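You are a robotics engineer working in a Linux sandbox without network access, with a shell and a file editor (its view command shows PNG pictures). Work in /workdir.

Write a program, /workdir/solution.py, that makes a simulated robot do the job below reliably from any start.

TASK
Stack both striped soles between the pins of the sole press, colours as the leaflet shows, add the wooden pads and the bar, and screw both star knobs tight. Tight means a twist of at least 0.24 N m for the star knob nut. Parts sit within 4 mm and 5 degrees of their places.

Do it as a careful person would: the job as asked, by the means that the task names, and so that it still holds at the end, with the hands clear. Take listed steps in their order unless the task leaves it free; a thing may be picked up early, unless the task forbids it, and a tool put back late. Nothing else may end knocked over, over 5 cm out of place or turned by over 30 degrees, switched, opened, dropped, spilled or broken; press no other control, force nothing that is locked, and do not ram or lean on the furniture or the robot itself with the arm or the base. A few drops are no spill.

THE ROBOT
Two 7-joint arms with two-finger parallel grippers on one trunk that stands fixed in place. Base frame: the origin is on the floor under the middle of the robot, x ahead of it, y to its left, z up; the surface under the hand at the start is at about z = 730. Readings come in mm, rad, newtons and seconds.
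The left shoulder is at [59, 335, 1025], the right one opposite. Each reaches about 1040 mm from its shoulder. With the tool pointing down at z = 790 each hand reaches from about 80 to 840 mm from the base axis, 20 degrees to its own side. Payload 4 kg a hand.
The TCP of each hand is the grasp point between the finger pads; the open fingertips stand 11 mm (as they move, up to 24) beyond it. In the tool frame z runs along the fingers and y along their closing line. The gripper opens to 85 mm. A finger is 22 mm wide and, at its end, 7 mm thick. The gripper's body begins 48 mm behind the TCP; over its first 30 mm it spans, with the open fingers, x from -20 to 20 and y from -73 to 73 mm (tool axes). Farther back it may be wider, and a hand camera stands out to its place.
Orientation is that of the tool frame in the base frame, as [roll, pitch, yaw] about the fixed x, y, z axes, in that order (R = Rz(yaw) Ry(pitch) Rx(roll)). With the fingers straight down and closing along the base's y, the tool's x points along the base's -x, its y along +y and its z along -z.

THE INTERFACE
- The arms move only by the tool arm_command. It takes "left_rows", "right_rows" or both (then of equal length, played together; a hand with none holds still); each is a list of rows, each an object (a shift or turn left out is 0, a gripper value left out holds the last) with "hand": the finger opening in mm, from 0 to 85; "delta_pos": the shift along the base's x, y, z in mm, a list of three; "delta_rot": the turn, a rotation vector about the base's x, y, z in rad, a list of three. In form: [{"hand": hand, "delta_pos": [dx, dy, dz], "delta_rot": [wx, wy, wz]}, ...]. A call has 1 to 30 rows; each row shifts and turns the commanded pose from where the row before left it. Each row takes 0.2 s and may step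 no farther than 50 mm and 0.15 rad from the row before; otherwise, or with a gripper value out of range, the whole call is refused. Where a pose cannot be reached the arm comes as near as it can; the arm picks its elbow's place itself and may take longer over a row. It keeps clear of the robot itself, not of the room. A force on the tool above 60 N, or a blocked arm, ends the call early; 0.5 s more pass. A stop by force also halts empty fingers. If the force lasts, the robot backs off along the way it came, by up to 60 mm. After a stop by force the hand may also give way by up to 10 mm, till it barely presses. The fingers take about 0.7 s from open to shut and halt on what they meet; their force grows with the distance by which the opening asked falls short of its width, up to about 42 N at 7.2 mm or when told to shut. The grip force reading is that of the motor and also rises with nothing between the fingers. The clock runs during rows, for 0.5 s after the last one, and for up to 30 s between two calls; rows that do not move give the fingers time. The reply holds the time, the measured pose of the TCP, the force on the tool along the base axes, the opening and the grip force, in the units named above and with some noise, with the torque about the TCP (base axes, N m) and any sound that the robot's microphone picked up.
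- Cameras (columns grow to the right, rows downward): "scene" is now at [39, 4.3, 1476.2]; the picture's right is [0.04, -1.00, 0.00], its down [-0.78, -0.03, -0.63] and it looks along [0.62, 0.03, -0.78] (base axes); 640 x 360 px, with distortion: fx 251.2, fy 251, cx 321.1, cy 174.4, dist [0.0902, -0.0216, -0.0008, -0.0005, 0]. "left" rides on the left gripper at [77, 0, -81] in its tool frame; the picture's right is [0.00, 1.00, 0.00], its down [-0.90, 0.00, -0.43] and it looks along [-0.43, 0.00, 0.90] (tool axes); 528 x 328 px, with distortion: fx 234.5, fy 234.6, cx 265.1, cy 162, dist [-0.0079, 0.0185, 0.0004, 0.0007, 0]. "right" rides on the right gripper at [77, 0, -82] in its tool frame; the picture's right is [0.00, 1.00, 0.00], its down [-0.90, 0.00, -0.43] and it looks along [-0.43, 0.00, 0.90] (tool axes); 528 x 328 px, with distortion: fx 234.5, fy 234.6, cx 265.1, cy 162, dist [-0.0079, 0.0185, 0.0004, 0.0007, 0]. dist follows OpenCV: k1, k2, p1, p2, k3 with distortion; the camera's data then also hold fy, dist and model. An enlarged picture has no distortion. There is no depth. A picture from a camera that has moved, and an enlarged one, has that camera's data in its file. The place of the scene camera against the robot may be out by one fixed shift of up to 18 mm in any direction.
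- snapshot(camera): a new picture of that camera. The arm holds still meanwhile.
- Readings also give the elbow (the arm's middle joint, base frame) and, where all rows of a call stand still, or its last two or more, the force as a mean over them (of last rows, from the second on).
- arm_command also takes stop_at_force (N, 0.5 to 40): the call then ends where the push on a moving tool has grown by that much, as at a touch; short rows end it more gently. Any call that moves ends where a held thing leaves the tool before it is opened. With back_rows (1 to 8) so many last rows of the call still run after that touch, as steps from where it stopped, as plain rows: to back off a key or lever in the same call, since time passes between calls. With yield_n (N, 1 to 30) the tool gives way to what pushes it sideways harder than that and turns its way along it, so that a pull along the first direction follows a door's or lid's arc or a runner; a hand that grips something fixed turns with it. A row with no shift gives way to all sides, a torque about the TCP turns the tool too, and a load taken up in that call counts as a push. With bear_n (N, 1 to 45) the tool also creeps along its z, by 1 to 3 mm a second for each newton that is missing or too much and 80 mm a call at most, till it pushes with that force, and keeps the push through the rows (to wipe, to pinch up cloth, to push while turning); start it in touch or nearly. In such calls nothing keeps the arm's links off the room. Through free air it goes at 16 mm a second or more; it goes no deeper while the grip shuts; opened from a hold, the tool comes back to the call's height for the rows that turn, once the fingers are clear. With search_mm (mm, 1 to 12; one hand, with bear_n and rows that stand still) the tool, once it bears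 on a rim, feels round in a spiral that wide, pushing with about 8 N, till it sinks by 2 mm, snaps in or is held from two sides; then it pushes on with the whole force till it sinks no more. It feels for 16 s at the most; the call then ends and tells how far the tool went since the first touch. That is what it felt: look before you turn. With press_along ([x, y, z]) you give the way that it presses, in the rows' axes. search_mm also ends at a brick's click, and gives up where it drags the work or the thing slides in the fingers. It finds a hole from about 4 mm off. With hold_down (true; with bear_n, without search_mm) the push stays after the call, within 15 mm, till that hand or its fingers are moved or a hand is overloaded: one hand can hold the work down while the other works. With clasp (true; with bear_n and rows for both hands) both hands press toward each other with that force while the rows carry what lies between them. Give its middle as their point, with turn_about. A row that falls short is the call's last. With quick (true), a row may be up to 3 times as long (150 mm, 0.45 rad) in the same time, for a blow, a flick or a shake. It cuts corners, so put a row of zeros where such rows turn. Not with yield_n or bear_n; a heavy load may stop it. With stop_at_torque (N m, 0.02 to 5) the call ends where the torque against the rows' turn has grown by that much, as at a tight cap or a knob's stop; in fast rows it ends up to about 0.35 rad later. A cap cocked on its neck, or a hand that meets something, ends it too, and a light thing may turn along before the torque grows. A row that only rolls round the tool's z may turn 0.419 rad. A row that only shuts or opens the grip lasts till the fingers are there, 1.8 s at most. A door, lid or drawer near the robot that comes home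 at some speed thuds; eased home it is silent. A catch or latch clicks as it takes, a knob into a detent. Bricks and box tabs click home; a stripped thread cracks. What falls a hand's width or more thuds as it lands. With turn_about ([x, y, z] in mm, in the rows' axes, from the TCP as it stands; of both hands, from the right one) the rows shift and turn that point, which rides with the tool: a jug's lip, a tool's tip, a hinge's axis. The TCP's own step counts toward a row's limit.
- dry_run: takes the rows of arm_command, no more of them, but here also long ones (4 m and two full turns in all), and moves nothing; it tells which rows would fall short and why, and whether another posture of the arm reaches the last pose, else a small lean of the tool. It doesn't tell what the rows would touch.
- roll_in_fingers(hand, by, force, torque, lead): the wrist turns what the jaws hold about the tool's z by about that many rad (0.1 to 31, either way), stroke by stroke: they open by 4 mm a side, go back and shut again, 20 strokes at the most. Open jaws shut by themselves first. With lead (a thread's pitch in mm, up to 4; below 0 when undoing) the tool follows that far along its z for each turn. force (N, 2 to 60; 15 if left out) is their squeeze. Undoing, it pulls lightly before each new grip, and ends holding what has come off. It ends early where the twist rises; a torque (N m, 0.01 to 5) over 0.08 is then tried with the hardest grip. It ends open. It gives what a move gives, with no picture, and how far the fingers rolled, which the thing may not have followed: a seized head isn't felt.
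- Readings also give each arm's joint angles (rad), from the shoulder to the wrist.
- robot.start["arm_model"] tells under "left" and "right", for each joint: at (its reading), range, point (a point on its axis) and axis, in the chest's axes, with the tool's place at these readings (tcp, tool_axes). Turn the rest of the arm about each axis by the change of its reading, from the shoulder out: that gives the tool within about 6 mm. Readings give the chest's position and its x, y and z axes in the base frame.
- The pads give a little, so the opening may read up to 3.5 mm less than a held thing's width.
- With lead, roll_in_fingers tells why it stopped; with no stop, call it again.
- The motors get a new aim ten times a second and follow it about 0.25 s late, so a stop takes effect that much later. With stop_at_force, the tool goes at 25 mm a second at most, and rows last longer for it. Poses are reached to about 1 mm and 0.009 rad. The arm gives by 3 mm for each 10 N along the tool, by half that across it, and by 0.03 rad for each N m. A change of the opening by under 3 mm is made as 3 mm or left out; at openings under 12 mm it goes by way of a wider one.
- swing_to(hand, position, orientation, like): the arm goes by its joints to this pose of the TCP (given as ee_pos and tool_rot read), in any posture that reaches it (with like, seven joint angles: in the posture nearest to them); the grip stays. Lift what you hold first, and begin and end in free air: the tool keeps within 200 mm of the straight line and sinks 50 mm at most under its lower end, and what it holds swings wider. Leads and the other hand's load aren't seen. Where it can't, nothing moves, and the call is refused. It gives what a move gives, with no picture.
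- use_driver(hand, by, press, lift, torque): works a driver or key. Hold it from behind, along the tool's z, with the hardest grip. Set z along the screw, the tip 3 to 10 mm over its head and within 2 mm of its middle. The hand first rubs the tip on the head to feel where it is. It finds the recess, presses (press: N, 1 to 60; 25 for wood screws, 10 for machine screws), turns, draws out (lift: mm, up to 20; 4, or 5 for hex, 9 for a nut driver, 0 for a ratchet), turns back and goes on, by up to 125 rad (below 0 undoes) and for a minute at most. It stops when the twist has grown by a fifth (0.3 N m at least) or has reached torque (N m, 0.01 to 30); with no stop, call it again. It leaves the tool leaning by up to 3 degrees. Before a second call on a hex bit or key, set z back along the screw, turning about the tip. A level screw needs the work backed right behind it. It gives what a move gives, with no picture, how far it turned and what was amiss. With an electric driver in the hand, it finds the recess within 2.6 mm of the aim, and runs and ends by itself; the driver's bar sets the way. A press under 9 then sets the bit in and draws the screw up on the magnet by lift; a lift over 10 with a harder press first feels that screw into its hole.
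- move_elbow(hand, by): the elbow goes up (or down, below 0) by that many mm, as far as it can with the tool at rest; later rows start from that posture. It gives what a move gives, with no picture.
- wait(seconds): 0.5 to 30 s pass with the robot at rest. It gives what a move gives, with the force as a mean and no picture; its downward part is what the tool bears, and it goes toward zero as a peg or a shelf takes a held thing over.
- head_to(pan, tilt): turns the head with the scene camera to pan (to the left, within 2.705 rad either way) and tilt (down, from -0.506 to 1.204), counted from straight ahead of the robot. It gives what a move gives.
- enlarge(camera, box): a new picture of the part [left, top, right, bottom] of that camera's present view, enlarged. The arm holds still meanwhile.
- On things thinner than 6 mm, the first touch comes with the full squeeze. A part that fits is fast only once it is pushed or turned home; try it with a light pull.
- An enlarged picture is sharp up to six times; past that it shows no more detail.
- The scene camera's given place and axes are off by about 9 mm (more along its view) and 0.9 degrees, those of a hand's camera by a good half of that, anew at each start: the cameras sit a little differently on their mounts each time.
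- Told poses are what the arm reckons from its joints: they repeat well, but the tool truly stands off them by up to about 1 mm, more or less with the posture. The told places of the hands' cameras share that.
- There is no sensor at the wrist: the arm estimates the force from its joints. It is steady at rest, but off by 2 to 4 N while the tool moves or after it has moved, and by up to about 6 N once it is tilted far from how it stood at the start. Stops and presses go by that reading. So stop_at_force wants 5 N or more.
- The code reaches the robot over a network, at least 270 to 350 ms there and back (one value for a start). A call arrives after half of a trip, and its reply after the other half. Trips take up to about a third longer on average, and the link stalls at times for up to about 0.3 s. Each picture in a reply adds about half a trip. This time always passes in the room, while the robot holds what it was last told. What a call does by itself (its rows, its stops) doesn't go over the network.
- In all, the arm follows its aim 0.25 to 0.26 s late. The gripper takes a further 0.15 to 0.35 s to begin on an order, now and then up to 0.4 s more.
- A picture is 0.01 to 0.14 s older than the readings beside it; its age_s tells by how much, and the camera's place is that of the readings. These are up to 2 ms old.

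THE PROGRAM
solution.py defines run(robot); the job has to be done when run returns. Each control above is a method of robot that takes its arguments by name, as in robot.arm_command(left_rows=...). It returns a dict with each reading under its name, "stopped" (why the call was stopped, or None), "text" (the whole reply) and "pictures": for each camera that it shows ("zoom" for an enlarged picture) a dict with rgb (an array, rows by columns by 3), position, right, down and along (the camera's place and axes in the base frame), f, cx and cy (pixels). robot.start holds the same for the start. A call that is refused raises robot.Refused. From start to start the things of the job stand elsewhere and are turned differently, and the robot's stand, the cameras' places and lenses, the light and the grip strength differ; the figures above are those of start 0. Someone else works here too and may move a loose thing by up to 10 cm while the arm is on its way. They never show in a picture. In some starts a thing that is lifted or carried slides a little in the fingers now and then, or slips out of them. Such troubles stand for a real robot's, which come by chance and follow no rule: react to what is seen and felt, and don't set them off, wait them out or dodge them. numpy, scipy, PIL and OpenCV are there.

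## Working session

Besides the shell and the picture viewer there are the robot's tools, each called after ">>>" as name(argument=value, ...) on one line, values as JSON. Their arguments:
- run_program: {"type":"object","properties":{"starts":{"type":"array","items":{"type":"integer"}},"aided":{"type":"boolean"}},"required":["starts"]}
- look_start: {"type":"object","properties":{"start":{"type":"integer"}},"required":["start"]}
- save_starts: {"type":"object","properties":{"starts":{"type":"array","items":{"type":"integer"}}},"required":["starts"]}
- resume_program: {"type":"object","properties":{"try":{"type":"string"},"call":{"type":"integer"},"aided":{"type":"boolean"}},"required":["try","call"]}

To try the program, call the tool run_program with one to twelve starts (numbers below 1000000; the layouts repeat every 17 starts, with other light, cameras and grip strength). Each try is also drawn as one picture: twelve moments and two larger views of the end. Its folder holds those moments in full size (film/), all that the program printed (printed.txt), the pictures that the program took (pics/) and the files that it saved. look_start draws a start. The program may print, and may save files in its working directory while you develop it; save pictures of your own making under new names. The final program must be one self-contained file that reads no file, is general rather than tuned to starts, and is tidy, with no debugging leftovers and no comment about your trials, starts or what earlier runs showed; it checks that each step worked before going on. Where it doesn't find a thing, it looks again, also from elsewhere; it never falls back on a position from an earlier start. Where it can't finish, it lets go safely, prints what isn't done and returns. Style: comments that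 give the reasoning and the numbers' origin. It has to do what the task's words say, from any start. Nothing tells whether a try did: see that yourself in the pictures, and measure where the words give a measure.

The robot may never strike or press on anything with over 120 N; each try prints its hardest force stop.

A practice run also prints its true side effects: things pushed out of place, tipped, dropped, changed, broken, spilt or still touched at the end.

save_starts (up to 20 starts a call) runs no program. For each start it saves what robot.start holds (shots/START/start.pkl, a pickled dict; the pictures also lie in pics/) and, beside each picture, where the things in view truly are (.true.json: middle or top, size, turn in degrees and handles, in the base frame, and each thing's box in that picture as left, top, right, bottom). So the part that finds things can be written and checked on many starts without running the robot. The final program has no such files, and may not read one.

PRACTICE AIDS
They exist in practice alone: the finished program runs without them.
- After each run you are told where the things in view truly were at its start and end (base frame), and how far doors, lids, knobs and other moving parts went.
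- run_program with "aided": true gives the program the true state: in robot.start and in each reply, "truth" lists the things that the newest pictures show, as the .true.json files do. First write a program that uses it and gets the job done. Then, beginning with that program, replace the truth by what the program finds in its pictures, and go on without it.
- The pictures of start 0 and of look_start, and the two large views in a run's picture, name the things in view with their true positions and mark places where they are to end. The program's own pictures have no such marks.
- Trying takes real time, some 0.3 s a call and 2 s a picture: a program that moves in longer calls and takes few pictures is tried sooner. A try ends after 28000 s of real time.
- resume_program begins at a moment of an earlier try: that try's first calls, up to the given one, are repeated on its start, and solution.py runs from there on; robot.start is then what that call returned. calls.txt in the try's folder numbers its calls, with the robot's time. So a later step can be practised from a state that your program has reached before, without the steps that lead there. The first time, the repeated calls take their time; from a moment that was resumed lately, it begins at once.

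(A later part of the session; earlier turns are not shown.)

```bash
cd /workdir && cat dev/b_vision.py
```

```text
# --------------------------------------------------------------------------------- pictures

def camera_pose(picture):
    pose = shift(*picture["position"])
    axes = np.c_[picture["right"], picture["down"], picture["along"]]
    pose[:3, :3] = Rotation.from_matrix(axes).as_matrix()
    return pose


def enlarged(robot, camera, pose, points):
    """A new picture, as much enlarged as still shows the points to the camera at that pose."""
    lens = robot.start["pictures"][camera]
    size = np.array(lens["rgb"].shape[1::-1], float)
    local = apply(inverse(pose), points)
    uv = np.clip(local[:, :2] / np.maximum(local[:, 2:], 1.0) * lens["f"] + [lens["cx"], lens["cy"]], 0, size)
    half = size / 2 * max(*(np.ptp(uv, axis=0) / size), 1 / 6)  # past six times there is no more detail
    middle = np.clip((uv.min(0) + uv.max(0)) / 2, half, size - half)
    box = np.round(np.r_[middle - half, middle + half]).tolist()
    return robot.enlarge(camera=camera, box=box)["pictures"]["zoom"]


def around(thing, pose, margin):
    """The corners of a box round the thing."""
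    x, y = np.abs(thing.edges[:, :2]).max(0) + margin
    return apply(pose, list(product((-x, x), (-y, y), (0, -thing.height))))


def sample(image, uv):
    uv = uv.astype(np.float32)
    return cv2.remap(image, uv[..., 0], uv[..., 1], cv2.INTER_LINEAR, borderMode=cv2.BORDER_REPLICATE)


def greys(rgb):
    """The unsaturated, not too dark pixels: mostly the table."""
    pixels = rgb.reshape(-1, 3)
    chosen = (pixels.min(1) > 0.75 * pixels.max(1)) & (pixels.max(1) > 60)
    return pixels[chosen] if chosen.any() else pixels


def colour_cast(picture):
    grey = greys(cv2.GaussianBlur(picture["rgb"].astype(np.float32), (0, 0), 2))
    return np.median(grey / grey.mean(1, keepdims=True), 0)


class View:
    """An undistorted picture, the camera's pose, and the pixels that the own fingers hide."""

    def __init__(self, picture, pose, cast, blockers=()):
        self.rgb = (picture["rgb"] / cast).astype(np.float32)
        self.pose, self.f = pose, picture["f"]
        self.centre = np.array([picture["cx"], picture["cy"]])
        self.smooth = cv2.GaussianBlur(self.rgb, (0, 0), 1.0)
        self.slope_v, self.slope_u = np.gradient(self.smooth, axis=(0, 1))
        self.grain = np.median(np.linalg.norm(self.slope_u, axis=2))
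        self.table = np.median(greys(self.smooth).max(1))
        self.free = np.zeros(self.rgb.shape[:2], np.float32)
        self.free[3:-3, 3:-3] = 1
        for corners in blockers:
            cv2.fillConvexPoly(self.free, cv2.convexHull(self.project(corners).astype(np.int32)), 0)

    def local(self, points):
        return (points - self.pose[:3, 3]) @ self.pose[:3, :3]

    def project(self, points):
        local = self.local(points)
        return local[..., :2] / np.maximum(local[..., 2:], 1.0) * self.f + self.centre

    def pixel_size(self, points):
        return np.maximum(self.local(points)[..., 2], 1.0) / self.f

    def sees(self, uv):
        return sample(self.free, uv.reshape(len(uv), -1, 2)).reshape(uv.shape[:-1]) > 0.99


def colour_mask(rgb, colour, table):
    """Which pixels have the colour; `table` is the brightness of the table in that picture."""
    hue, saturation, value = cv2.split(cv2.cvtColor(rgb, cv2.COLOR_RGB2HSV))
    if colour == "hole":  # a dark spot of some 10 mm, in a top view with 2 mm pixels
        return value < 0.8 * cv2.morphologyEx(value, cv2.MORPH_CLOSE, np.ones((8, 8), np.uint8))
    brownish = (12 < hue) & (hue < 39)
    # Orange and wood share their hue; their saturations are about 0.77 and 0.55.
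    return {"black": (saturation < 0.3) & (value < 0.7 * table),
            "white": (saturation < 0.17) & (value > 0.9 * table),
            "grey": saturation < 0.25,
            "blue": (195 < hue) & (hue < 235) & (saturation > 0.4),
            "yellow": (40 < hue) & (hue < 70) & (saturation > 0.35),
            "orange": brownish & (saturation > 0.665),
            "wood": brownish & (0.35 < saturation) & (saturation <= 0.665),
            "green": (95 < hue) & (hue < 185) & (saturation > 0.09)}[colour]


# --------------------------------------------------------------------- fitting an outline

Edges = namedtuple("Edges", "points target normal pixel wall painted found")
Fit = namedtuple("Fit", "pose support")


def find_edges(view, edges, pose, reach):
    """Seeks the picture's edge within `reach` mm of each visible point of the outline."""
    points, outward = edges[:, POINT], edges[:, OUTWARD]
    uv = view.project(apply(pose, points))
    along = view.project(apply(pose, points + 0.1 * np.cross([0, 0, 1], outward))) - uv
    along /= np.linalg.norm(along, axis=1, keepdims=True) + 1e-9
    normal = np.c_[-along[:, 1], along[:, 0]]
    pixel = view.pixel_size(apply(pose, points))
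    # A side wall that faces the camera has two edges. Far apart, each is sought by itself; close
    # together, the one that is found may be either.
    foot = points - edges[:, [WALL]] * [0, 0, 1]
    wall = np.maximum(((view.project(apply(pose, foot)) - uv) * normal).sum(1), 0) * pixel
    apart = wall > 2 * reach + 3 * pixel
    wall[apart] = 0
    points = np.r_[points, foot[apart]]
    rows = np.r_[np.arange(len(edges)), np.flatnonzero(apart)]
    uv = view.project(apply(pose, points)) + (normal * (wall / pixel / 2)[:, None])[rows]
    span = ((reach + wall / 2) / pixel + 1.5)[rows]
    seen = view.sees(uv) & view.sees(uv - normal[rows] * span[:, None])
    if not seen.any():
        return None
    points, rows, uv, span = points[seen], rows[seen], uv[seen], span[seen]
    along, normal, painted = along[rows], normal[rows], edges[rows, PAINTED] > 0

    offsets = np.linspace(-1, 1, 41) * span[:, None]
    line = uv[:, None] + normal[:, None] * offsets[..., None]
    slope = 0
    for aside in (-2, 0, 2):  # a mean along the edge, against the grain
        at = line + aside * along[:, None]
        slope += (sample(view.slope_u, at) * normal[:, None, [0]]
                  + sample(view.slope_v, at) * normal[:, None, [1]]) / 3
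    brightness = sample(view.smooth, line).min(2)
    ridge = (brightness - brightness.min(1, keepdims=True)) / 3
    strength = np.where(painted[:, None], ridge, np.linalg.norm(slope, axis=2))
    before, middle, after = strength[:, :-2], strength[:, 1:-1], strength[:, 2:]
    # The faces are plain, so the first clear edge from the inside is the thing's own; later ones
    # belong to its shadow or to what lies behind it.
    least = np.maximum(np.where(painted, 0.9, 0.35) * strength.max(1), 2.0 * view.grain)
    peaks = (middle > before) & (middle >= after) & (middle > least[:, None])
    first = np.arange(len(rows)), peaks.argmax(1)
    bend = np.minimum(before[first] - 2 * middle[first] + after[first], -1e-6)
    between = np.clip((before[first] - after[first]) / (2 * bend), -1, 1)
    offset = offsets[:, 1:-1][first] + between * span / 20
    target = uv + normal * offset[:, None]
    return Edges(points, target, normal, pixel[rows], wall[rows], painted, peaks.any(1) & view.sees(target))


def edge_misses(view, found, pose):
    """How far (mm) each edge lies outside the outline, and how a step of the pose changes that."""
    world = apply(pose, found.points)
    local = view.local(world)
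    misses = ((found.target - view.project(world)) * found.normal).sum(1) * found.pixel
    misses -= found.wall * (misses > found.wall / 2)
    depthwise = -(found.normal * local[:, :2]).sum(1) / local[:, 2]
    by_shift = np.c_[found.normal, depthwise] @ view.pose[:3, :3].T @ pose[:3, :3]
    # Blur and glare make all edges of a thing seem a little further out or in: the last column.
    return misses, np.c_[by_shift, np.cross(found.points, by_shift), found.pixel * ~found.painted]


def shows_colour(view, thing, pose):
    """Whether most of the thing's top, as far as it is in view, has its colour."""
    spots = [spot for spot in thing.spots if spot[2] != "hole"]
    uv = view.project(apply(pose, [(x, y, 0) for x, y, _ in spots]))
    right = colour_mask(sample(view.smooth, uv[:, None]), spots[0][2], view.table)[:, 0]
    seen = view.sees(uv)
    return 2 * (right & seen).sum() >= seen.sum()


def fit(views, thing, guess, spread, reach=6.0):
    """Refines a pose. `spread` is how far the guess may be off: (xy, z, tilt, yaw).

    The support is the share of the visible outline that has an edge where it should.
    """
    xy, z, tilt, yaw = spread
    stiffness = np.diag(1 / np.array([xy, xy, z, tilt, tilt, yaw, 0.15]) ** 2)
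    pose, swell = guess, 0.0
    for reach in np.r_[np.geomspace(reach, 1.0, 5), 1.0]:
        edges = [(view, found) for view in views if (found := find_edges(view, thing.edges, pose, reach))]
        if sum(len(found.points) for _, found in edges) < len(thing.edges) / 4:
            return Fit(guess, 0.0)
        found = Edges(*map(np.concatenate, zip(*(found for _, found in edges))))
        tolerance = np.sqrt((reach / 3) ** 2 + (0.5 * found.pixel) ** 2 + (found.wall / 3) ** 2)
        for _ in range(4):
            misses, slopes = map(np.concatenate, zip(*(edge_misses(*each, pose) for each in edges)))
            misses -= swell * slopes[:, 6]
            weights = found.found / (tolerance ** 2 * (1 + (misses / tolerance) ** 2) ** 2)
            step = np.linalg.solve(
                slopes.T * weights @ slopes + stiffness,
                slopes.T * weights @ misses - stiffness @ np.r_[difference(guess, pose), swell])
            pose, swell = stepped(pose, step[:6]), swell + step[6]
    support = np.mean(found.found & (abs(misses) < 1.5 * tolerance))
    return Fit(pose, support * shows_colour(views[0], thing, pose))


# -------------------------------------------------------------------- searching a picture

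def search(view, thing, plane, radius, count=4):
    """Poses, best first, at which the thing may lie with its top in the plane, near its origin."""
    step = 2.0
    size = int(np.abs(thing.edges[:, :2]).max() * 1.25 / step) + 2
    half = int(radius / step) + size
    ticks = np.arange(-half, half + 1) * step
    grid = apply(plane, np.stack(np.meshgrid(ticks, ticks, [0], indexing="ij"), -1)[:, :, 0])
    uv = view.project(grid)
    seen = view.sees(uv)
    if not seen.any():
        return []
    blur = max(0.4 * step / np.median(view.pixel_size(grid)[seen]), 0.6)
    top = sample(cv2.GaussianBlur(view.rgb, (0, 0), blur), uv)
    masks = {colour: cv2.dilate((colour_mask(top, colour, view.table) & seen).astype(np.uint8), np.ones((3, 3)))
             for *_, colour in thing.spots}
    # Edge directions as doubled angles, so that light-on-dark and dark-on-light count alike, and
    # with their strength capped, so that a faint outline beats a few strong stray lines.
    slope_x, slope_y = np.gradient(np.log(top + 20), axis=(0, 1))
    field = ((slope_x + 1j * slope_y) ** 2).sum(2) * seen
    field /= abs(field) + 0.003
    field = cv2.GaussianBlur(np.dstack([field.real, field.imag]).astype(np.float32), (0, 0), 1.0)

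    best = np.zeros((2 * (half - size) + 1,) * 2, np.float32)
    best_yaw = best.copy()
    for yaw in np.arange(-thing.period / 2, thing.period / 2, min(3.0 / (size * step), 0.1) * 1.6):
        facing = turn(z=yaw)
        cells = np.round(apply(facing, thing.edges[:, POINT])[:, :2] / step).astype(int) + size
        outward = apply(facing, thing.edges[:, OUTWARD])
        doubled = (outward[:, 0] + 1j * outward[:, 1]) ** 2 / len(cells)
        template = np.zeros((2 * size + 1, 2 * size + 1, 2), np.float32)
        np.add.at(template, tuple(cells.T), np.c_[doubled.real, doubled.imag])
        right_colour = 0.0
        for x, y, colour in thing.spots:
            i, j = np.round(apply(facing, [x, y, 0])[:2] / step).astype(int) + size
            right_colour += masks[colour][i:i + len(best), j:j + len(best)] / len(thing.spots)
        score = cv2.matchTemplate(field, template, cv2.TM_CCORR) * right_colour ** 2 * (right_colour > 0.55)
        best_yaw[score > best] = yaw
        best = np.maximum(best, score)

    poses = []
    while len(poses) < count and best.max() > 0.12:
        i, j = np.unravel_index(best.argmax(), best.shape)
        poses.append(plane @ shift(ticks[i + size], ticks[j + size]) @ turn(z=best_yaw[i, j]))
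        best[max(i - 6, 0):i + 7, max(j - 6, 0):j + 7] = 0
    return poses


# On a thing, 80 % and more of the outline has an edge; on shadows, slats or its mirror image, 55 %.
CLEAR_SUPPORT, GOOD_SUPPORT = 0.8, 0.68
PRESS_SUPPORT = 0.55  # its pins and studs hide a part of its lines; a wrong fit has 35 %
NOTHING = Fit(None, 0.0)


def best_of(fits):
    return max(fits, key=lambda found: found.support, default=NOTHING)


def seek(view, thing, planes, radius, spread):
    """The best fit of the thing about one of the planes; a clear one ends the search."""
    best = NOTHING
    for plane in planes:
        best = best_of([best] + [fit([view], thing, pose, spread) for pose in search(view, thing, plane, radius)])
        if best.support >= CLEAR_SUPPORT:
            break
    return best
```

```bash
cd /workdir && cat dev/c_arm.py
```

```text
# ------------------------------------------------------------------------------------- arms

class Setback(Exception):
    """A step did not work; it can be begun anew after another look."""


class Failure(Exception):
    """The job cannot be finished."""


DOWN = turn(x=np.pi)  # fingers down, the camera on the side of +x
SHOULDER = np.array([59.0, 335.0, 1025.0])
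WRIST_BEHIND_TCP = 309.5  # from the arm model, as is the stretched arm's 735 mm to the wrist
WRIST_REACH = 724.0
WRIST_TURN = 2.8  # the last joint ends at 3.05
# Elbow up and the last joint near its middle; the left arm's joints count as the right one's mirrored.
PARK_JOINTS = [-0.4, 0.2, -0.1, 1.8, 0.0, 1.1, 0.0]
HAND_CAMERA = np.array([77.0, 0.0, -82.0])
# A finger and its links as convex pieces, measured in the hand camera's pictures: the half width
# along x, and the profile as (outward from the pad's face, back from the tip).
FINGER = ((11, ((0, 0), (7.5, 0), (7.5, 38), (0, 38))),
          (8, ((7, 18), (12, 19), (15, 40), (0, 50))),
          (12, ((0, 42), (13, 38), (29, 44), (34, 50), (46, 90), (0, 90))),
          (20, ((0, 50), (15, 47), (15, 80), (-5, 80))))


def hand_pose(position, lean_x, lean_y, heading):
    return shift(*position) @ turn(lean_x, lean_y) @ turn(z=heading) @ DOWN


def attitude(pose):
    """The counterpart of hand_pose: the hand's lean about the base's x and y, and its heading."""
    x, y, z = pose[:3, 2]
    lean = np.array([y, -x]) / np.sinc(np.arccos(np.clip(-z, -1, 1)) / np.pi)
    return np.r_[lean, yaw_of(turn(*-lean) @ pose)]


def fingertip(gap):
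    """How far the tips stand beyond the TCP: they swing on links, from 11 mm open to 24 mm shut."""
    return np.sqrt(57.15 ** 2 - (gap / 2 - 4.9) ** 2) - 32.4


def finger_pieces(gap):
    return [np.array([(x, side * (gap / 2 + out), fingertip(gap) - back)
                      for x in (-half_width, half_width) for out, back in profile])
            for side in (1, -1) for half_width, profile in FINGER]


def hand_points(gap):
    """Points all over the fingers and the camera (a 42 mm cube, askew), in the tool frame."""
    camera = HAND_CAMERA + np.array(list(product((-28, 28), repeat=3)))
    points = np.vstack([np.linspace(a, b, 12) for piece in finger_pieces(gap) + [camera]
                        for a, b in combinations(piece, 2)])
    return points[np.unique(np.round(points / 6), axis=0, return_index=True)[1]]


def clearance(points, tops):
    """How close the points get, on their way down, to whatever stands under the tops."""
    tops = tops[np.linalg.norm(tops[:, :2] - points[:, :2].mean(0), axis=1) < 150]
    points = points[points[:, 2] < tops[:, 2].max(initial=0) + 10]
    over = np.maximum(points[:, [2]] - tops[:, 2], 0)
    return np.hypot(cdist(points[:, :2], tops[:, :2]), over).min(initial=np.inf)


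class Arm:
    """One arm with its camera, and where the press stands as this arm reckons."""

    def __init__(self, robot, side):
        self.robot, self.side, self.name = robot, side, "left" if side > 0 else "right"
        self.shoulder = SHOULDER * [1, side, 1]
        self.reading = robot.start
        self.pose = self.told_pose()
        picture = robot.start["pictures"][self.name]
        self.cast = colour_cast(picture)
        self.mount = self.told_mount = inverse(self.pose) @ camera_pose(picture)
        self.press = None
        self.parked = False

    def told_pose(self):
        pose = shift(*self.reading[self.name + "_ee_pos"])
        pose[:3, :3] = Rotation.from_euler("xyz", self.reading[self.name + "_tool_rot"]).as_matrix()
        return pose

    @property
    def gap(self):
        return self.reading[self.name + "_finger_gap"]

    @property
    def joints(self):
        return np.array(self.reading[self.name + "_joint angles"])

    @property
    def twist(self):
        """The torque against a clockwise turn, seen from above."""
        return self.reading[self.name + "_ft_torque"][2]

    def holds(self, thing):
        """Foam leaves about the gap that was asked for, as does air; the grip force tells them apart."""
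        squeezing = self.reading[self.name + "_finger_force"] > 1.5
        return squeezing and abs(self.gap - (thing.handle.shut or thing.handle.width)) < 4

    def to_wrist(self, pose):
        return apply(pose, [0, 0, -WRIST_BEHIND_TCP]) - self.shoulder

    def bearing(self, pose):
        x, y, _ = self.to_wrist(pose)
        return np.arctan2(y, x)

    def wrist_turn(self, pose):
        """About the last joint's angle: the hand's heading against that of the arm."""
        return wrapped(attitude(pose)[2] - self.bearing(pose))

    def reaches(self, pose):
        return np.linalg.norm(self.to_wrist(pose)) < WRIST_REACH and abs(self.wrist_turn(pose)) < WRIST_TURN

    def drawn_in(self, pose):
        """The pose, shifted toward the shoulder if it would stretch the arm out."""
        x, y, z = self.to_wrist(pose)
        excess = max(1 - np.sqrt((WRIST_REACH + 4) ** 2 - z ** 2) / np.hypot(x, y), 0)
        return shift(-excess * x, -excess * y) @ pose

    def rows_to(self, goal, step):
        """A straight way with gentle ends, turning the way round that the wrist allows."""
        start = self.pose
        change = attitude(goal) - attitude(start)
        wound = -self.side * self.joints[6]  # tells on which side of half a turn the wrist stands
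        wound += wrapped(self.wrist_turn(start) - wound)
        change[2] = self.wrist_turn(goal) - wound + self.bearing(goal) - self.bearing(start)
        length = max(distance(start, goal) / step, np.linalg.norm(change) / 0.13)
        count = int(length) + 3 if length > 1 else 1
        speeds = np.minimum(np.minimum(np.arange(count), np.arange(count)[::-1]) + 1, 3)
        way = [start] + [self.drawn_in(hand_pose((start + share * (goal - start))[:3, 3],
                                                 *attitude(start) + share * change))
                         for share in np.cumsum(speeds) / speeds.sum()]
        return [{"delta_pos": (after - before)[:3, 3].tolist(),
                 "delta_rot": rotvec(after @ inverse(before)).tolist()} for before, after in zip(way, way[1:])]

    def command(self, rows, **options):
        """Returns why the rows were stopped, or None."""
        self.parked = False
        for first in range(0, len(rows), 30):
            self.reading = self.robot.arm_command(**{self.name + "_rows": rows[first:first + 30]}, **options)
            if self.reading["stopped"]:
                break
        self.pose = self.told_pose()
        return self.reading["stopped"]

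    def move(self, goal, step=42.0, opening=None):
        """Through free air, with at most `step` mm in a row."""
        rows = self.rows_to(goal, step)
        if opening is not None:
            rows[0]["hand"] = opening
        stopped = self.command(rows)
        if stopped or distance(self.pose, goal) > 5:
            raise Setback(f"the {self.name} arm did not arrive ({stopped or 'out of reach'})")
        self.pose = goal

    def feel(self, goal, force=8.0, step=3.0):
        """Slowly, stopping at a touch; returns how many mm were left to go then.

        The force reading is off by up to 4 N on the move, so 8 N is a touch for sure. The stop
        comes 0.25 s late, which at 3 mm a row adds about 12 N.
        """
        if self.command(self.rows_to(goal, step), stop_at_force=force):
            return distance(self.pose, goal)
        self.pose = goal
        return 0.0

    def grip(self, opening):
        self.command([{"hand": opening}])

    def roll(self, torque):
        """Screws on for a minute, about two turns, and ends open; returns whether the twist rose."""
        self.reading = self.robot.roll_in_fingers(hand=self.name, by=31, lead=STUD_PITCH, torque=torque)
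        self.pose = self.told_pose()
        return bool(self.reading["stopped"])

    def rise(self, z):
        if self.pose[2, 3] < z:
            self.move(raised(self.pose, z - self.pose[2, 3]), step=20.0)

    def park(self):
        """Beside the work, where the arm hides nothing from the scene camera."""
        if self.parked:
            return
        goal = hand_pose((380, self.side * 500, 990), 0, 0, self.side * 0.4)
        self.rise(TABLE_Z + 130)
        if abs(self.joints - PARK_JOINTS)[[0, 2, 4]].max() > 1.3:  # a posture that rows would not undo
            self.swing(goal)
        self.move(goal)
        self.parked = True

    def swing(self, goal):
        try:
            self.reading = self.robot.swing_to(
                hand=self.name, position=goal[:3, 3].tolist(), like=PARK_JOINTS,
                orientation=Rotation.from_matrix(goal[:3, :3]).as_euler("xyz").tolist())
            self.pose = self.told_pose()
        except self.robot.Refused:
            print(f"The {self.name} arm keeps its posture.")

    def look(self, points, blockers=()):
        picture = enlarged(self.robot, self.name, self.pose @ self.mount, points)
        # The camera's told place is steadier than the TCP's reading.
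        self.pose = camera_pose(picture) @ inverse(self.told_mount)
        fingers = [apply(self.pose, piece) for piece in finger_pieces(self.gap)]
        return View(picture, self.pose @ self.mount, self.cast, fingers + list(blockers))

    def viewpoint(self, point, away, heading=0.0, sideways=0.0, inward=0.0):
        """A pose with the point in the picture's middle, leaning inward as far as the reach needs."""
        x, y, _ = point - self.shoulder
        for lean in np.arange(inward, 1.0, 0.05):
            facing = turn(z=np.arctan2(y, x)) @ turn(sideways, -lean, 0) @ turn(z=heading) @ DOWN
            # The fingers stand in the picture's lower half: aim a little below the point.
            pose = shift(*point - apply(facing @ self.mount, [0, -0.12 * away, away])) @ facing
            if self.reaches(pose):
                return pose
        raise Setback(f"the {self.name} arm cannot look at {np.round(point)}")

    def calibrate(self, press):
        """Finds the camera's true mount and the press from views with the hand turned and tilted.

        The mount is off by up to 7 mm. That error turns with the hand, while the press stands
        still; the turns show it sideways, the tilts along the hand.
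        """
        views = ((0, 0, 0), (1.5, 0, 0), (0.5, 0.5, 0), (-0.5, -0.5, 0), (-1.5, 0, 0), (0, 0, 0.6))
        told_mounts, sightings = [], []
        for heading, sideways, inward in views:
            self.move(self.viewpoint(press[:3, 3], 235, heading, sideways, inward), opening=85)
            told = self.told_pose()
            view = self.look(around(PRESS, press, 35))
            told_mounts.append(difference(self.told_mount, inverse(told) @ self.pose @ self.told_mount))
            found = seek(view, PRESS, [press], 40, (8, 8, 0.03, 0.05))
            if found.support >= PRESS_SUPPORT:
                press = levelled(found.pose)
                sightings.append((view.pose @ inverse(self.mount) @ self.told_mount, inverse(view.pose) @ found.pose))
        if len(sightings) < len(views) - 1:
            raise Setback(f"the {self.name} camera does not make out the press")
        press[2, 3] = TABLE_Z + PLATE_HEIGHT

        def misfit(steps):
            # Weights: the scatter of one view, the mount's told error, and a level press on the table.
            errors = [difference(stepped(press, steps[6:]), stepped(camera, steps[:6]) @ seen)
                      / [0.3, 0.3, 0.5, 0.004, 0.004, 0.002] for camera, seen in sightings]
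            return np.r_[np.ravel(errors), steps / [5, 5, 5, 0.01, 0.01, 0.01, 50, 50, 1, 0.002, 0.002, 1]]

        steps = least_squares(misfit, np.zeros(12), loss="soft_l1", x_scale=([1] * 3 + [0.005] * 3) * 2).x
        self.told_mount = stepped(self.told_mount, np.median(told_mounts, 0))
        self.mount, self.press = stepped(self.told_mount, steps[:6]), stepped(press, steps[6:])
        self.pose = self.told_pose()
```

```bash
cd /workdir && cat dev/d_job.py
```

```text
# -------------------------------------------------------------------------------- the job

TRAVEL_HEIGHT = STUD_HEIGHT + 18  # over the plate, for the fingertips and what they carry
ATTEMPTS = 8
# How far a guess may be off, as (xy, z, tilt, yaw), for a thing that lies flat at a known height,
# that lies about so, that has fallen, and that is held.
FLAT, LYING = (6.0, 0.03, 0.0005, 0.1), (6.0, 6.0, 0.1, 0.1)
FALLEN, HELD = (8.0, 15.0, 0.25, 0.15), (4.0, 3.0, 0.1, 0.05)


@dataclass(eq=False)
class Part:
    thing: Thing
    side: int  # the side of the press that it belongs to; 0 for the middle
    seat: np.ndarray  # its final pose in the press's frame
    entry: float  # the height over the plate at which it meets its pins or studs
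    pose: np.ndarray = None  # where it was last seen
    lost: bool = True  # whether it has to be sought anew
    done: bool = False


# hold: the tool's pose in the thing's frame; roll: what the pick adds; seat: as that arm reckons.
Grip = namedtuple("Grip", "arm hold roll seat")
# What a hand has taken, and the poses of the tool and of the part at that moment.
Load = namedtuple("Load", "arm part tool_was part_was")


def parts_in_order():
    parts, top = [], 0.0
    for colour in COLOURS + ("wood",):
        things = {side: sole_part(side, colour) for side in (1, -1)}
        top += things[1].height
        parts += [Part(thing, side, shift(0, side * SOLE_Y, top), PIN_HEIGHT) for side, thing in things.items()]
    parts.append(Part(BAR, 0, shift(z=top + BAR_HEIGHT), STUD_HEIGHT))
    return parts + [Part(KNOB, side, shift(0, side * STUD_Y, top + BAR_HEIGHT + KNOB_HEIGHT), STUD_HEIGHT)
                    for side in (1, -1)]


def opening_for(thing):
    """6 mm to spare at each finger: enough for the aim, and it fits between the bar and the plate."""
    return thing.handle.width + 12


def alike(thing):
    """The turns about its own axis that leave the thing as it was."""
    return [turn(z=angle) for angle in np.arange(0, 2 * np.pi - 0.01, thing.period)]


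def turned_like(thing, pose, other):
    """Of the poses that look alike, the one that is turned most nearly as the other."""
    return min((pose @ same for same in alike(thing)), key=lambda each: np.linalg.norm(difference(other, each)[3:]))


def apart(thing, a, b):
    """The greatest distance of a point of the thing between two poses: sideways, and in height."""
    steps = apply(turned_like(thing, a, b), thing.edges[:, POINT]) - apply(b, thing.edges[:, POINT])
    sideways = steps.mean(0, keepdims=True) if thing is KNOB else steps  # its turn is of no account
    return np.linalg.norm(sideways[:, :2], axis=1).max(), abs(steps[:, 2]).max()


def holds(thing):
    """Every way to hold the thing, as (cost, hold, roll); upright and in the middle costs nothing."""
    handle = thing.handle
    tip, open_tip = fingertip(handle.shut or handle.width), fingertip(opening_for(thing))
    for flip, lean, roll, offset in product((0, np.pi), handle.leans, handle.rolls, handle.offsets):
        # The lowest corner of the tips stays at the handle's depth, however the hand is tilted.
        lift = 11 * np.sin(abs(lean)) + max(
            (opening_for(thing) / 2 + 7.5) * np.sin(abs(roll)) - (tip - open_tip), 0)
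        tips = handle.place @ turn(z=flip) @ shift(offset, 0, lift)
        hold = tips @ DOWN @ turn(y=lean) @ shift(z=-tip)
        yield 4 * abs(lean) + 25 * abs(roll) + abs(offset) / 20, hold, tips @ turn(x=roll) @ inverse(tips)


class Job:
    def __init__(self, robot):
        self.robot = robot
        self.arms = [Arm(robot, side) for side in (1, -1)]
        self.parts = parts_in_order()
        self.scene_cast = colour_cast(robot.start["pictures"]["scene"])
        self.scene_camera = None  # in the press's frame
        self.press = None
        self.load = None

    def park(self, but=None):
        for arm in self.arms:
            if arm is not but:
                arm.park()

    def over(self, tool, z):
        """The tool's pose, raised so that what is at height z under it clears the studs."""
        return raised(tool, max(self.press[2, 3] + TRAVEL_HEIGHT - z, 15))

    # ---- finding

    def scene(self, camera, points):
        return View(enlarged(self.robot, "scene", camera, points), camera, self.scene_cast)

    def find_press(self):
        """Finds the press with the scene camera, and then places all three cameras by it."""
        self.park()
        z = TABLE_Z + PLATE_HEIGHT
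        for pan in (0.0, 0.4, -0.4):
            self.robot.head_to(pan=pan, tilt=0.9)
            camera = camera_pose(self.robot.snapshot(camera="scene")["pictures"]["scene"])
            middle = turn(z=pan) @ shift(610, 0, z)
            view = self.scene(camera, apply(middle, list(product((-210, 210), (-300, 300), [0]))))
            found = seek(view, PRESS, [middle], 250, (8, 8, 0.015, 0.1))
            if found.support >= PRESS_SUPPORT:
                break
        else:
            raise Setback("the press is not in view")
        view = self.scene(camera, around(PRESS, found.pose, 25))
        self.scene_camera = inverse(fit([view], PRESS, found.pose, (8, 15, 0.015, 0.05), reach=4).pose) @ camera
        for arm in self.arms:
            arm.calibrate(shift(*found.pose[:2, 3], z) @ turn(z=yaw_of(found.pose)))
            arm.park()
        self.press = self.arms[0].press

    def twins(self, part):
        """A box round the other knob, so that it is not taken for this one."""
        return [around(other.thing, other.pose, 0) for other in self.parts
                if other.thing is part.thing and other is not part and not other.lost]

    def survey(self, parts):
        """Looks for the parts with the scene camera: each on its own side first, then everywhere."""
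        self.park()
        camera, pictures = self.press @ self.scene_camera, {}
        for part in parts:
            home = 0 if part.thing is KNOB else part.side
            for area in sorted((0, 1, -1), key=lambda area: abs(area - home)):
                middle = self.press @ shift(y=area * 320)  # the rests stand about so far aside
                if area not in pictures:
                    corners = apply(middle, list(product((-290, 290), (-270, 270), [0])))
                    pictures[area] = enlarged(self.robot, "scene", camera, corners)
                view = View(pictures[area], camera, self.scene_cast, self.twins(part))
                top = raised(middle, part.thing.height - (0 if area else PLATE_HEIGHT))
                found = seek(view, part.thing, [top], 280, (6.0, 4.0, 0.03, 0.1))
                if found.support >= GOOD_SUPPORT:
                    part.pose, part.lost = found.pose, False
                    break

    def overlook(self, part, point):
        """Looks for the part round a point with a hand camera; it may lie askew on other things."""
        arm = self.arms[0 if point[1] > 0 else 1]
        self.park(but=arm)
        ground = shift(point[0], point[1], self.press[2, 3])
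        arm.move(arm.viewpoint(ground[:3, 3], 270), opening=85)
        view = arm.look(apply(ground, list(product((-180, 180), (-180, 180), [0]))), self.twins(part))
        level = [raised(ground, part.thing.height + z) for z in (-6, 18, 42)]
        askew = [raised(ground, 25) @ turn(tilt * np.cos(way), tilt * np.sin(way))
                 for tilt in (0.3, 0.6) for way in np.arange(6) * np.pi / 3]
        found = seek(view, part.thing, level + askew, 130, FALLEN)
        if found.support >= GOOD_SUPPORT:
            part.pose, part.lost = found.pose, False

    def find(self, part):
        """Round the place where it was last, then from the head, then all over the table."""
        if part.pose is not None:
            self.overlook(part, part.pose[:3, 3])
        if part.lost:
            self.survey([part])
        for y, x in product((0, 200, -200, 400, -400), (-110, 90)):
            if part.lost:
                self.overlook(part, apply(self.press, [x, y, 0]))
        if part.lost:
            raise Failure(f"the {part.thing.name} is nowhere to be seen")

    def look_at(self, arm, part, radius):
        """Updates the pose of a part under the hand; returns how far it is from where it was."""
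        thing, guess = part.thing, part.pose
        view = arm.look(around(thing, guess, radius), self.twins(part))
        # On the slats, which are as high as the plate, or on the table.
        heights = [arm.press[2, 3] + thing.height - drop for drop in (0, PLATE_HEIGHT)]
        found = fit([view], thing, guess, LYING)
        if found.support < CLEAR_SUPPORT:
            planes = [guess] + [shift(*guess[:2, 3], z) for z in heights]
            found = best_of([found, seek(view, thing, planes, radius, LYING)])
        if found.support < GOOD_SUPPORT:
            part.lost = True
            raise Setback("it is not where it was")
        found = fit([view], thing, turned_like(thing, found.pose, guess), LYING, reach=2.5)
        # One picture gives the height only to 3 mm; if the part lies flat, the surface gives it.
        for z in heights:
            if abs(found.pose[2, 3] - z) < 3.5 and tilt_of(found.pose) < 0.07:
                flat = fit([view], thing, raised(levelled(found.pose), z - found.pose[2, 3]), FLAT, reach=2.5)
                found = flat if flat.support >= GOOD_SUPPORT else found
        part.pose = found.pose
        return max(apart(thing, part.pose, guess))

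    # ---- picking

    def choose_grip(self, part):
        """The arm and the hold that reach both the part and its seat, with room for the fingers."""
        thing = part.thing
        tops = np.vstack([apply(self.press, press_tops())] + [
            apply(other.pose, other.thing.edges[::2, POINT])
            for other in self.parts if other is not part and not other.lost])
        options = []
        for arm, (cost, hold, roll), same in product(self.arms, holds(thing), alike(thing)):
            pick = self.over(part.pose @ same @ roll @ hold, part.pose[2, 3] - thing.height)
            if not arm.reaches(pick):
                continue
            for seat in (arm.press @ part.seat @ other for other in alike(thing)):
                place = self.over(seat @ same @ hold, seat[2, 3] - thing.height)
                if arm.reaches(place):
                    effort = 0.3 * (abs(arm.wrist_turn(pick)) + abs(arm.wrist_turn(place)))
                    options.append((cost + effort + (arm.side == -part.side),
                                    Grip(arm, same @ hold, same @ roll @ same.T, seat)))
        hand = hand_points(opening_for(thing))
        best, least = None, np.inf
        for cost, grip in sorted(options, key=lambda option: option[0]):
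            if cost >= least:
                break
            room = min(clearance(apply(pose @ grip.hold, hand), tops) for pose in (part.pose @ grip.roll, grip.seat))
            cost += 0.5 * max(6 - room, 0) ** 2
            if cost < least:
                best, least = grip, cost
        if best is None:
            part.lost = True
            raise Setback("it lies out of reach")
        return best

    def approach(self, part):
        """Brings a hand over the part, until a look confirms the pose that the grip was chosen for."""
        for _ in range(4):
            grip = self.choose_grip(part)
            self.park(but=grip.arm)
            grip.arm.move(self.over(part.pose @ grip.roll @ grip.hold, part.pose[2, 3] - part.thing.height),
                          opening=opening_for(part.thing))
            if self.look_at(grip.arm, part, 110) < 10:
                return grip
        raise Setback("it does not lie still")

    def pick(self, part, grip):
        arm, thing = grip.arm, part.thing
        arm.move(raised(part.pose @ grip.roll @ grip.hold, thing.height + 14), step=20)
        if self.look_at(arm, part, 25) > 8:
            raise Setback("it has moved")
        if arm.feel(part.pose @ grip.roll @ grip.hold) > 1.5:
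            raise Setback("the fingers met something")
        arm.grip(thing.handle.shut)
        self.load = Load(arm, part, arm.pose, part.pose)
        self.check_held(arm, thing)
        if arm.feel(raised(arm.pose, 12), force=20):
            raise Setback("it does not come along")
        arm.move(self.over(arm.pose, part.pose[2, 3] - thing.height + 12), step=20)
        self.check_held(arm, thing)

    @staticmethod
    def check_held(arm, thing):
        if not arm.holds(thing):
            raise Setback("the fingers do not hold it")

    # ---- placing

    def look_in_hand(self, arm, part, hold):
        """Returns the tool's pose in the held part's frame, which changes when the part slides."""
        self.check_held(arm, part.thing)
        thing = squeezed(part.thing, arm.gap)
        views = [arm.look(around(thing, arm.pose @ inverse(hold), 15))]
        guess = arm.pose @ inverse(hold)
        if thing is BAR:  # its ends are out of the hand camera's view
            views.append(self.scene(arm.press @ self.scene_camera, around(thing, guess, 30)))
        found = fit(views, thing, guess, HELD)
        if found.support < CLEAR_SUPPORT:
            tips = arm.pose @ shift(z=fingertip(arm.gap))
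            slides = [tips @ shift(x, 0, z) @ turn(y=pitch) @ inverse(tips) @ guess
                      for x, z, pitch in product((-10, 0, 10), (0, 5), np.linspace(-0.3, 0.3, 5))]
            others = best_of(fit(views, thing, slid, HELD) for slid in slides)
            if others.support > found.support + 0.08:
                found = others
        if found.support < GOOD_SUPPORT:
            raise Setback("it cannot be made out in the fingers")
        part.pose = fit(views, thing, found.pose, HELD, reach=2.5).pose
        return inverse(part.pose) @ arm.pose

    def line_up(self, part, grip):
        """Brings the held part to 5 mm over its pins or studs; returns how it is held."""
        arm, hold, seat = grip.arm, grip.hold, grip.seat
        bottom = seat[2, 3] - part.thing.height
        arm.move(self.over(seat @ hold, bottom), step=25)
        hover = raised(seat, arm.press[2, 3] + part.entry + 5 - bottom)
        for attempt in range(7):
            hold = self.look_in_hand(arm, part, hold)
            aside, height = apart(part.thing, part.pose, hover)
            # The joints stick by half a millimetre; the tapers and chamfers catch 1.6 mm and more.
            if aside < 0.7 + 0.15 * attempt and height < 2.5:
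                return hold
            if aside > 3 or tilt_of(part.pose) > 0.05:  # set it right before it goes lower
                arm.move(self.over(seat @ hold, bottom), step=15)
            arm.feel(hover @ hold, step=5)
        raise Setback("it cannot be lined up")

    def place(self, part, grip):
        arm, seat = grip.arm, grip.seat
        hold = self.line_up(part, grip)
        # If the fingertips reach below the part, they land first; it then drops that little.
        below = -part.thing.height - apply(hold, np.vstack(finger_pieces(arm.gap)))[:, 2].min()
        arm.feel(raised(seat, max(below + 0.5, 0)) @ hold)
        self.look_in_hand(arm, part, hold)
        if apart(part.thing, part.pose, seat)[1] > 8:  # caught on a pin, it is 12 mm up or more
            raise Setback("it does not go down")
        self.let_go(arm, part.thing)
        arm.move(self.over(arm.pose, seat[2, 3] - part.thing.height + 45), step=20)
        part.pose = seat
        self.look_at(arm, part, 25)
        if not self.is_seated(arm, part):
            raise Setback("it does not sit in its place")

    def let_go(self, arm, thing):
        arm.grip(opening_for(thing))
        self.load = None
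        arm.feel(raised(arm.pose, 20), force=15, step=5)

    @staticmethod
    def is_seated(arm, part):
        aside, height = apart(part.thing, part.pose, arm.press @ part.seat)
        return aside < 3 and height < 4  # the task allows 4 mm

    # ---- the knobs

    def set_on_stud(self, part, grip):
        arm, on_thread = grip.arm, raised(grip.seat, THREAD_LENGTH)
        hold = self.line_up(part, grip)
        if arm.feel(on_thread @ hold, step=2) > 3:  # it stands on the stud's rim
            arm.command([{}] * 3, bear_n=10, search_mm=4)
        arm.command([{}] * 3, bear_n=6)
        self.look_in_hand(arm, part, hold)
        if max(apart(KNOB, part.pose, on_thread)) > 4.5:
            raise Setback("it does not go onto the stud")
        self.load = None

    def tighten(self, part, arm):
        """Runs the knob down, and then makes sure of the twist with a last slow turn."""
        seat = arm.press @ part.seat
        x, y, z = apply(seat @ KNOB.handle.place, [0, 0, fingertip(KNOB.handle.width)])
        heading = arm.bearing(hand_pose((x, y, z), 0, 0, 0))
        if distance(arm.pose, shift(x, y, z)) > THREAD_LENGTH + 6:  # the hand was taken away
            arm.move(hand_pose((x, y, z + 40), 0, 0, heading), opening=opening_for(KNOB))
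            arm.feel(hand_pose((x, y, z + 4), 0, 0, heading))
        if not any(arm.roll(torque=0.4) for _ in range(5)):  # the thread has 6.5 turns
            raise Setback("it does not get tight")
        arm.grip(opening_for(KNOB))
        arm.move(hand_pose((x, y, z), 0, 0, heading + 0.3))
        twist = self.last_turn(arm)
        self.let_go(arm, KNOB)
        part.pose = seat
        view = arm.look(around(KNOB, seat, 20))
        found = seek(view, KNOB, [seat, raised(seat, 6)], 10, LYING)
        if found.support < GOOD_SUPPORT or abs(found.pose[2, 3] - seat[2, 3]) > 4:
            raise Setback("it is not down on the bar")
        if twist < 1.4 * TIGHT:
            raise Setback(f"its twist is only {twist:.2f} N m")
        print(f"A knob is tight, at about {twist:.2f} N m.")
        arm.rise(z + 60)

    @staticmethod
    def last_turn(arm):
        """Turns on in small steps till the twist is twice what is asked; returns the twist reached.

        The margin is for the reading: it scatters by 0.08 N m, hence the means, and holds 0.15 N m
        of the joint's own friction, hence the idle steps in the same direction.
        """
        def step(angle):
            arm.command([{"delta_rot": [0.0, 0.0, -angle]}, {}])
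            return arm.twist

        idle = np.mean([step(0.03) for _ in range(5)][1:])
        arm.grip(0)
        twists = [0.0]
        for _ in range(24):
            twists.append(step(0.012) - idle)
            if np.mean(twists[-2:]) > 2 * TIGHT:
                break
        return np.convolve(twists, [0.5, 0.5]).max()

    # ---- the whole

    def recover(self):
        """Puts back what a hand still holds, and takes both hands up."""
        if self.load:
            arm, part, tool_was, part_was = self.load
            if arm.holds(part.thing) and distance(arm.pose, tool_was) > 3:
                arm.feel(self.over(arm.pose, arm.pose[2, 3] - fingertip(arm.gap)), force=25, step=5)
                if arm.holds(part.thing):
                    arm.command(arm.rows_to(raised(tool_was, arm.pose[2, 3] - tool_was[2, 3]), 25))
                if arm.holds(part.thing):
                    arm.feel(raised(tool_was, 1), step=4)
            # It lies where it was taken, or has fallen from where the hand is now.
            part.pose = arm.pose @ inverse(tool_was) @ part_was
            part.lost = distance(arm.pose, tool_was) > 15
            self.let_go(arm, part.thing)
        for arm in self.arms:
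            arm.rise(self.press[2, 3] + TRAVEL_HEIGHT + 25)

    def put_in(self, part):
        """Returns the arm that did it."""
        if part.lost:
            self.find(part)
        grip = self.approach(part)
        if part.thing is KNOB:
            self.pick(part, grip)
            self.set_on_stud(part, grip)
        elif not self.is_seated(grip.arm, part):  # it may have fallen into its place
            self.pick(part, grip)
            self.place(part, grip)
        return grip.arm

    def persist(self, step, part, *more):
        for _ in range(ATTEMPTS):
            try:
                return step(part, *more)
            except Setback as setback:
                print(f"The {part.thing.name}: {setback}.")
                self.recover()
        raise Failure(f"the {part.thing.name} failed {ATTEMPTS} times")

    def add(self, part):
        arm = self.persist(self.put_in, part)
        if part.thing is KNOB:
            self.persist(self.tighten, part, arm)
        part.done = True

    def do(self):
        self.find_press()
        self.survey(self.parts)
        for part in self.parts:
            self.add(part)
        self.park()


def run(robot):
    job = Job(robot)
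    try:
        job.do()
    except (Failure, Setback) as reason:
        print(f"Stopped: {reason}.")
    print("Not done:", ", ".join(part.thing.name for part in job.parts if not part.done) or "nothing")
```

```bash
cd /workdir && cat dev/e_debug.py dev/off.py dev/sum.sh dev/build.sh
```

```text
# ================= DEBUG =================
import pickle, time, traceback
np.set_printoptions(suppress=True, precision=1, linewidth=220)
DBG = dict(fits=[], n=0, truth=None, t=0, calls=0, overlay=0)
def pp(T): return 'None' if T is None else '%s %s' % (T[:3, 3], np.degrees(rotvec(T)).round(2).tolist())
class Spy:
    def __init__(s, robot): s._r = robot; s.start = robot.start; s.Refused = robot.Refused
    def __getattr__(s, name):
        f = getattr(s._r, name)
        def g(**kw):
            r = f(**kw); DBG['calls'] += 1
            if 't' in r: DBG['t'] = r['t']
            if r.get('truth') is not None and r.get('pictures'): DBG['truth'] = r['truth']
            if r.get('stopped'): print('   STOP call', DBG['calls'], name, r['stopped'])
            if name == 'roll_in_fingers': print('   ROLL', kw, {k: v for k, v in r.items() if not k.startswith(('left', 'right', 'chest', 'text', 'truth', 'pictures', 'head', 'stops'))}, r[kw['hand'] + '_ee_pos'], r[kw['hand'] + '_joint angles'][6])
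            extra = {k: v for k, v in r.items() if not k.startswith(('left', 'right', 'chest', 'text', 'truth', 'pictures', 'head', 'stops', 'stopped', 'fingers', 'strokes')) and k != 't' and 'times' not in k}
            if extra: print('   EXTRA call', DBG['calls'], extra)
            return r
        return g
_fit = fit
def fit(views, thing, guess, spread, reach=6.0):
    f = _fit(views, thing, guess, spread, reach); DBG['fits'].append((views, thing, f)); return f
def overlay(views, thing, pose, tag):
    for k, v in enumerate(views):
        im = cv2.resize(v.rgb.clip(0, 255).astype(np.uint8)[:, :, ::-1], None, fx=2, fy=2)
        im[cv2.resize(v.free, None, fx=2, fy=2) < .5] //= 2
        if pose is not None:
            for u in (v.project(apply(pose, thing.edges[:, :3])) * 2 + .5): cv2.circle(im, tuple(np.round(u * 16).astype(int).clip(-1e6, 1e6).astype(int).tolist()), 16, (0, 0, 255), -1, cv2.LINE_AA, 4)
        cv2.imwrite('o%03d_%s%s.jpg' % (DBG['calls'], tag, 'abc'[k] if k else ''), im)
def true_near(thing, pose):
    key = {'bar': 'bar', 'knob': 'knob', 'pad': 'pad'}.get(thing.name.split()[-1]) or thing.name.split()[1]
    c = [t for t in DBG['truth'] or [] if key in t['name']]
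    if not c or pose is None: return ''
    mid = apply(pose, [0, 0, -thing.height / 2]); t = min(c, key=lambda t: np.linalg.norm(mid - t['centre']))
    return 'err %s true yaw %s tilt %s' % (mid - t['centre'], t.get('yaw'), t.get('tilt'))
def wrap(cls, name, after):
    f = getattr(cls, name)
    def g(self, *a, **k):
        DBG['fits'] = []; t = time.process_time()
        try: r = f(self, *a, **k)
        except Setback: after(self, a, None, time.process_time() - t, True); raise
        after(self, a, r, time.process_time() - t, False); return r
    setattr(cls, name, g)
def after_look(tag):
    def a(self, args, r, cpu, failed):
        arm, part = args[:2]
        if not DBG['fits']: return
        views, thing, f = max(DBG['fits'], key=lambda x: x[2].support) if failed else next(x for x in DBG['fits'][::-1] if x[2].pose is part.pose)
        if tag == 'look' and not failed and DBG['fits'][-1][2] is f and len(DBG['fits']) > 2: print('      free', pp(DBG['fits'][-2][2].pose), '%.2f' % DBG['fits'][-2][2].support)
        print('  [%d t%.0f] %s %s%s sup %.2f n%d' % (DBG['calls'], DBG['t'], tag, thing.name, ' FAILED' * failed, f.support, len(DBG['fits'])), pp(f.pose), true_near(thing, f.pose),
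              ('| hold %s gap %.1f' % (pp(r @ DOWN), arm.gap) if tag == 'hand' and r is not None else ''), '| seat', difference(arm.press @ part.seat, f.pose)[:3])
        overlay(views, thing, f.pose, tag)
        if failed or f.support < 0.8:
            pickle.dump(dict(views=[(v.rgb.astype(np.float16), v.pose, v.f, v.centre, v.free > .5) for v in views], name=thing.name, fits=[x[2].pose for x in DBG['fits']], tool=arm.pose, gap=arm.gap), open('v%03d.pkl' % DBG['calls'], 'wb'))
    return a
wrap(Job, 'look_at', after_look('look')); wrap(Job, 'look_in_hand', after_look('hand'))
def after_cal(self, a, r, cpu, failed):
    print('CAL', self.name, 'mount err', difference(self.told_mount, self.mount) * [1, 1, 1, 1e3, 1e3, 1e3], 'press', pp(self.press), 'cpu %.1f' % cpu, self.reading[self.name + '_joint angles'])
    by = {}
    for v, th, f in DBG['fits']: by.setdefault(id(v[0]), []).append((v, f))
    for l in by.values():
        v, f = max(l, key=lambda x: x[1].support)
        print('    sup', [round(float(x[1].support), 2) for x in l], '' if failed else difference(self.press, v[0].pose @ inverse(self.told_mount) @ self.mount @ inverse(v[0].pose) @ f.pose) * [1, 1, 1, 1e3, 1e3, 1e3])
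wrap(Arm, 'calibrate', after_cal)
def after_survey(self, a, r, cpu, failed):
    print('SURVEY cpu %.1f' % cpu)
    for p in a[0]:
        fs = sorted([round(float(f.support), 2) for v, th, f in DBG['fits'] if th is p.thing], reverse=True)
        print('   ', p.thing.name, pp(p.pose), fs[:6])
wrap(Job, 'survey', after_survey)
def after_overlook(self, a, r, cpu, failed):
    part = a[0]
    if not DBG['fits']: print('OVERLOOK', part.thing.name, a[1], 'nothing'); return
    views, thing, f = max(DBG['fits'], key=lambda x: x[2].support)
    print('OVERLOOK [%d]' % DBG['calls'], thing.name, a[1], 'sup %.2f n%d' % (f.support, len(DBG['fits'])), pp(f.pose), true_near(thing, f.pose), 'cpu %.1f' % cpu); overlay(views, thing, f.pose, 'over')
wrap(Job, 'overlook', after_overlook)
_last = Job.last_turn
def last_turn(arm):
    log = []; cmd = arm.command
    def c(rows, **k): r = cmd(rows, **k); log.append(round(arm.twist, 2)); return r
    arm.command = c
    try: t = _last(arm)
    finally: del arm.command
    print('   TWIST %.2f' % t, log); return t
Job.last_turn = staticmethod(last_turn)
def after_grip(self, a, g, cpu, failed):
    if g: print('GRIP', a[0].thing.name, g.arm.name, 'hold', pp(g.hold @ DOWN), 'roll', np.degrees(rotvec(g.roll)), 'cpu %.1f' % cpu, g.arm.reading[g.arm.name + '_joint angles'])
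wrap(Job, 'choose_grip', after_grip)
def save_state(job, name):
    pickle.dump(dict(arms=[{k: v for k, v in a.__dict__.items() if k not in ('robot', 'reading')} for a in job.arms], parts=[(p.pose, p.done, p.lost) for p in job.parts],
                     job={k: v for k, v in job.__dict__.items() if k not in ('robot', 'arms', 'parts', 'load')}, pics=job.robot.start['pictures']), open(name, 'wb'))
_add = Job.add
def add(self, part):
    if part.done: return
    print('== %s at call %d t %.0f' % (part.thing.name, DBG['calls'], DBG['t'])); save_state(self, 's%03d.pkl' % DBG['calls']); _add(self, part)
Job.add = add
_run = run
def run(robot):
    spy = Spy(robot)
    try:
        if RESUME:
            s = pickle.load(open(RESUME, 'rb')); spy.start = dict(robot.start, pictures=s['pics']); DBG['calls'] = int(RESUME[-7:-4])
            def resumed(job):
                job.__dict__.update(s['job'])
                for a, d in zip(job.arms, s['arms']): a.__dict__.update(d)
                for p, d in zip(job.parts, s['parts']): p.pose, p.done, p.lost = (d + (False,))[:3]
                Job.survey, survey = (lambda j, p: setattr(Job, 'survey', survey)), Job.survey
            Job.find_press = resumed
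        _run(spy)
    except Exception: print(traceback.format_exc())

    print('\n'.join('.' * 99 for _ in range(0)))
    print('END calls', DBG['calls'], 't', DBG['t'], 'cpu', time.process_time())
import pickle,json,glob,sys,os
sys.path.insert(0,'/workdir/dev')
exec(''.join(open('/workdir/dev/'+f).read() for f in('a_things.py','b_vision.py','c_arm.py','d_job.py')))
from mont import mont
np.set_printoptions(suppress=True,precision=2,linewidth=220)
def pp(T): return 'None' if T is None else '%s %s' % (T[:3, 3].round(1), np.degrees(rotvec(T)).round(2).tolist())
THINGS={p.thing.name:p.thing for p in parts_in_order()}
def loadv(f):
    d=pickle.load(open(f,'rb')); vs=[]
    for rgb,pose,ff,c,free in d['views']:
        v=View(dict(rgb=rgb.astype(np.float32),f=ff,cx=c[0],cy=c[1]),pose,np.ones(3)); v.free=free.astype(np.float32); vs.append(v)
    d['views']=vs; d['thing']=THINGS[d['name']]; return d
def loadpic(f):
    j=json.load(open(f[:-4]+'.json')); j['rgb']=cv2.imread(f)[:,:,::-1]; return j
def draw(v,thing,pose,s=2,gamma=1):
    im=cv2.resize((255*(v.rgb.clip(0,255)/255)**gamma).astype(np.uint8)[:,:,::-1],None,fx=s,fy=s)
    if pose is not None:
        for u in v.project(apply(pose,thing.edges[:,:3]))*s+(s-1)/2: cv2.circle(im,tuple(np.round(u*16).clip(-1e6,1e6).astype(int).tolist()),16,(0,0,255),-1,cv2.LINE_AA,4)
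    return im
#!/bin/bash
# short summary of runs given by number
cd /workdir
for n in "$@"; do for d in runs/${n}_*; do echo "##### $d"; grep -E "^The |^Stopped|^Not done|^END|TWIST|Traceback|Error|STOP|OVERLOOK|FAILED|EXTRA|^CAL" $d/printed.txt | grep -v "twist at the wrist" | cut -c1-230; done; done
#!/bin/bash
# build.sh [final | path of state pickle to resume from]
cd /workdir
cat dev/a_things.py dev/b_vision.py dev/c_arm.py dev/d_job.py > solution.py
if [ "$1" != final ]; then cat dev/e_debug.py >> solution.py; [ -f dev/f_extra.py ] && cat dev/f_extra.py >> solution.py; if [ -n "$1" ]; then echo "RESUME = '/workdir/$1'" >> solution.py; else echo "RESUME = None" >> solution.py; fi; fi
python -m pyflakes solution.py 2>/dev/null; python -c "exec(open('solution.py').read())"
```

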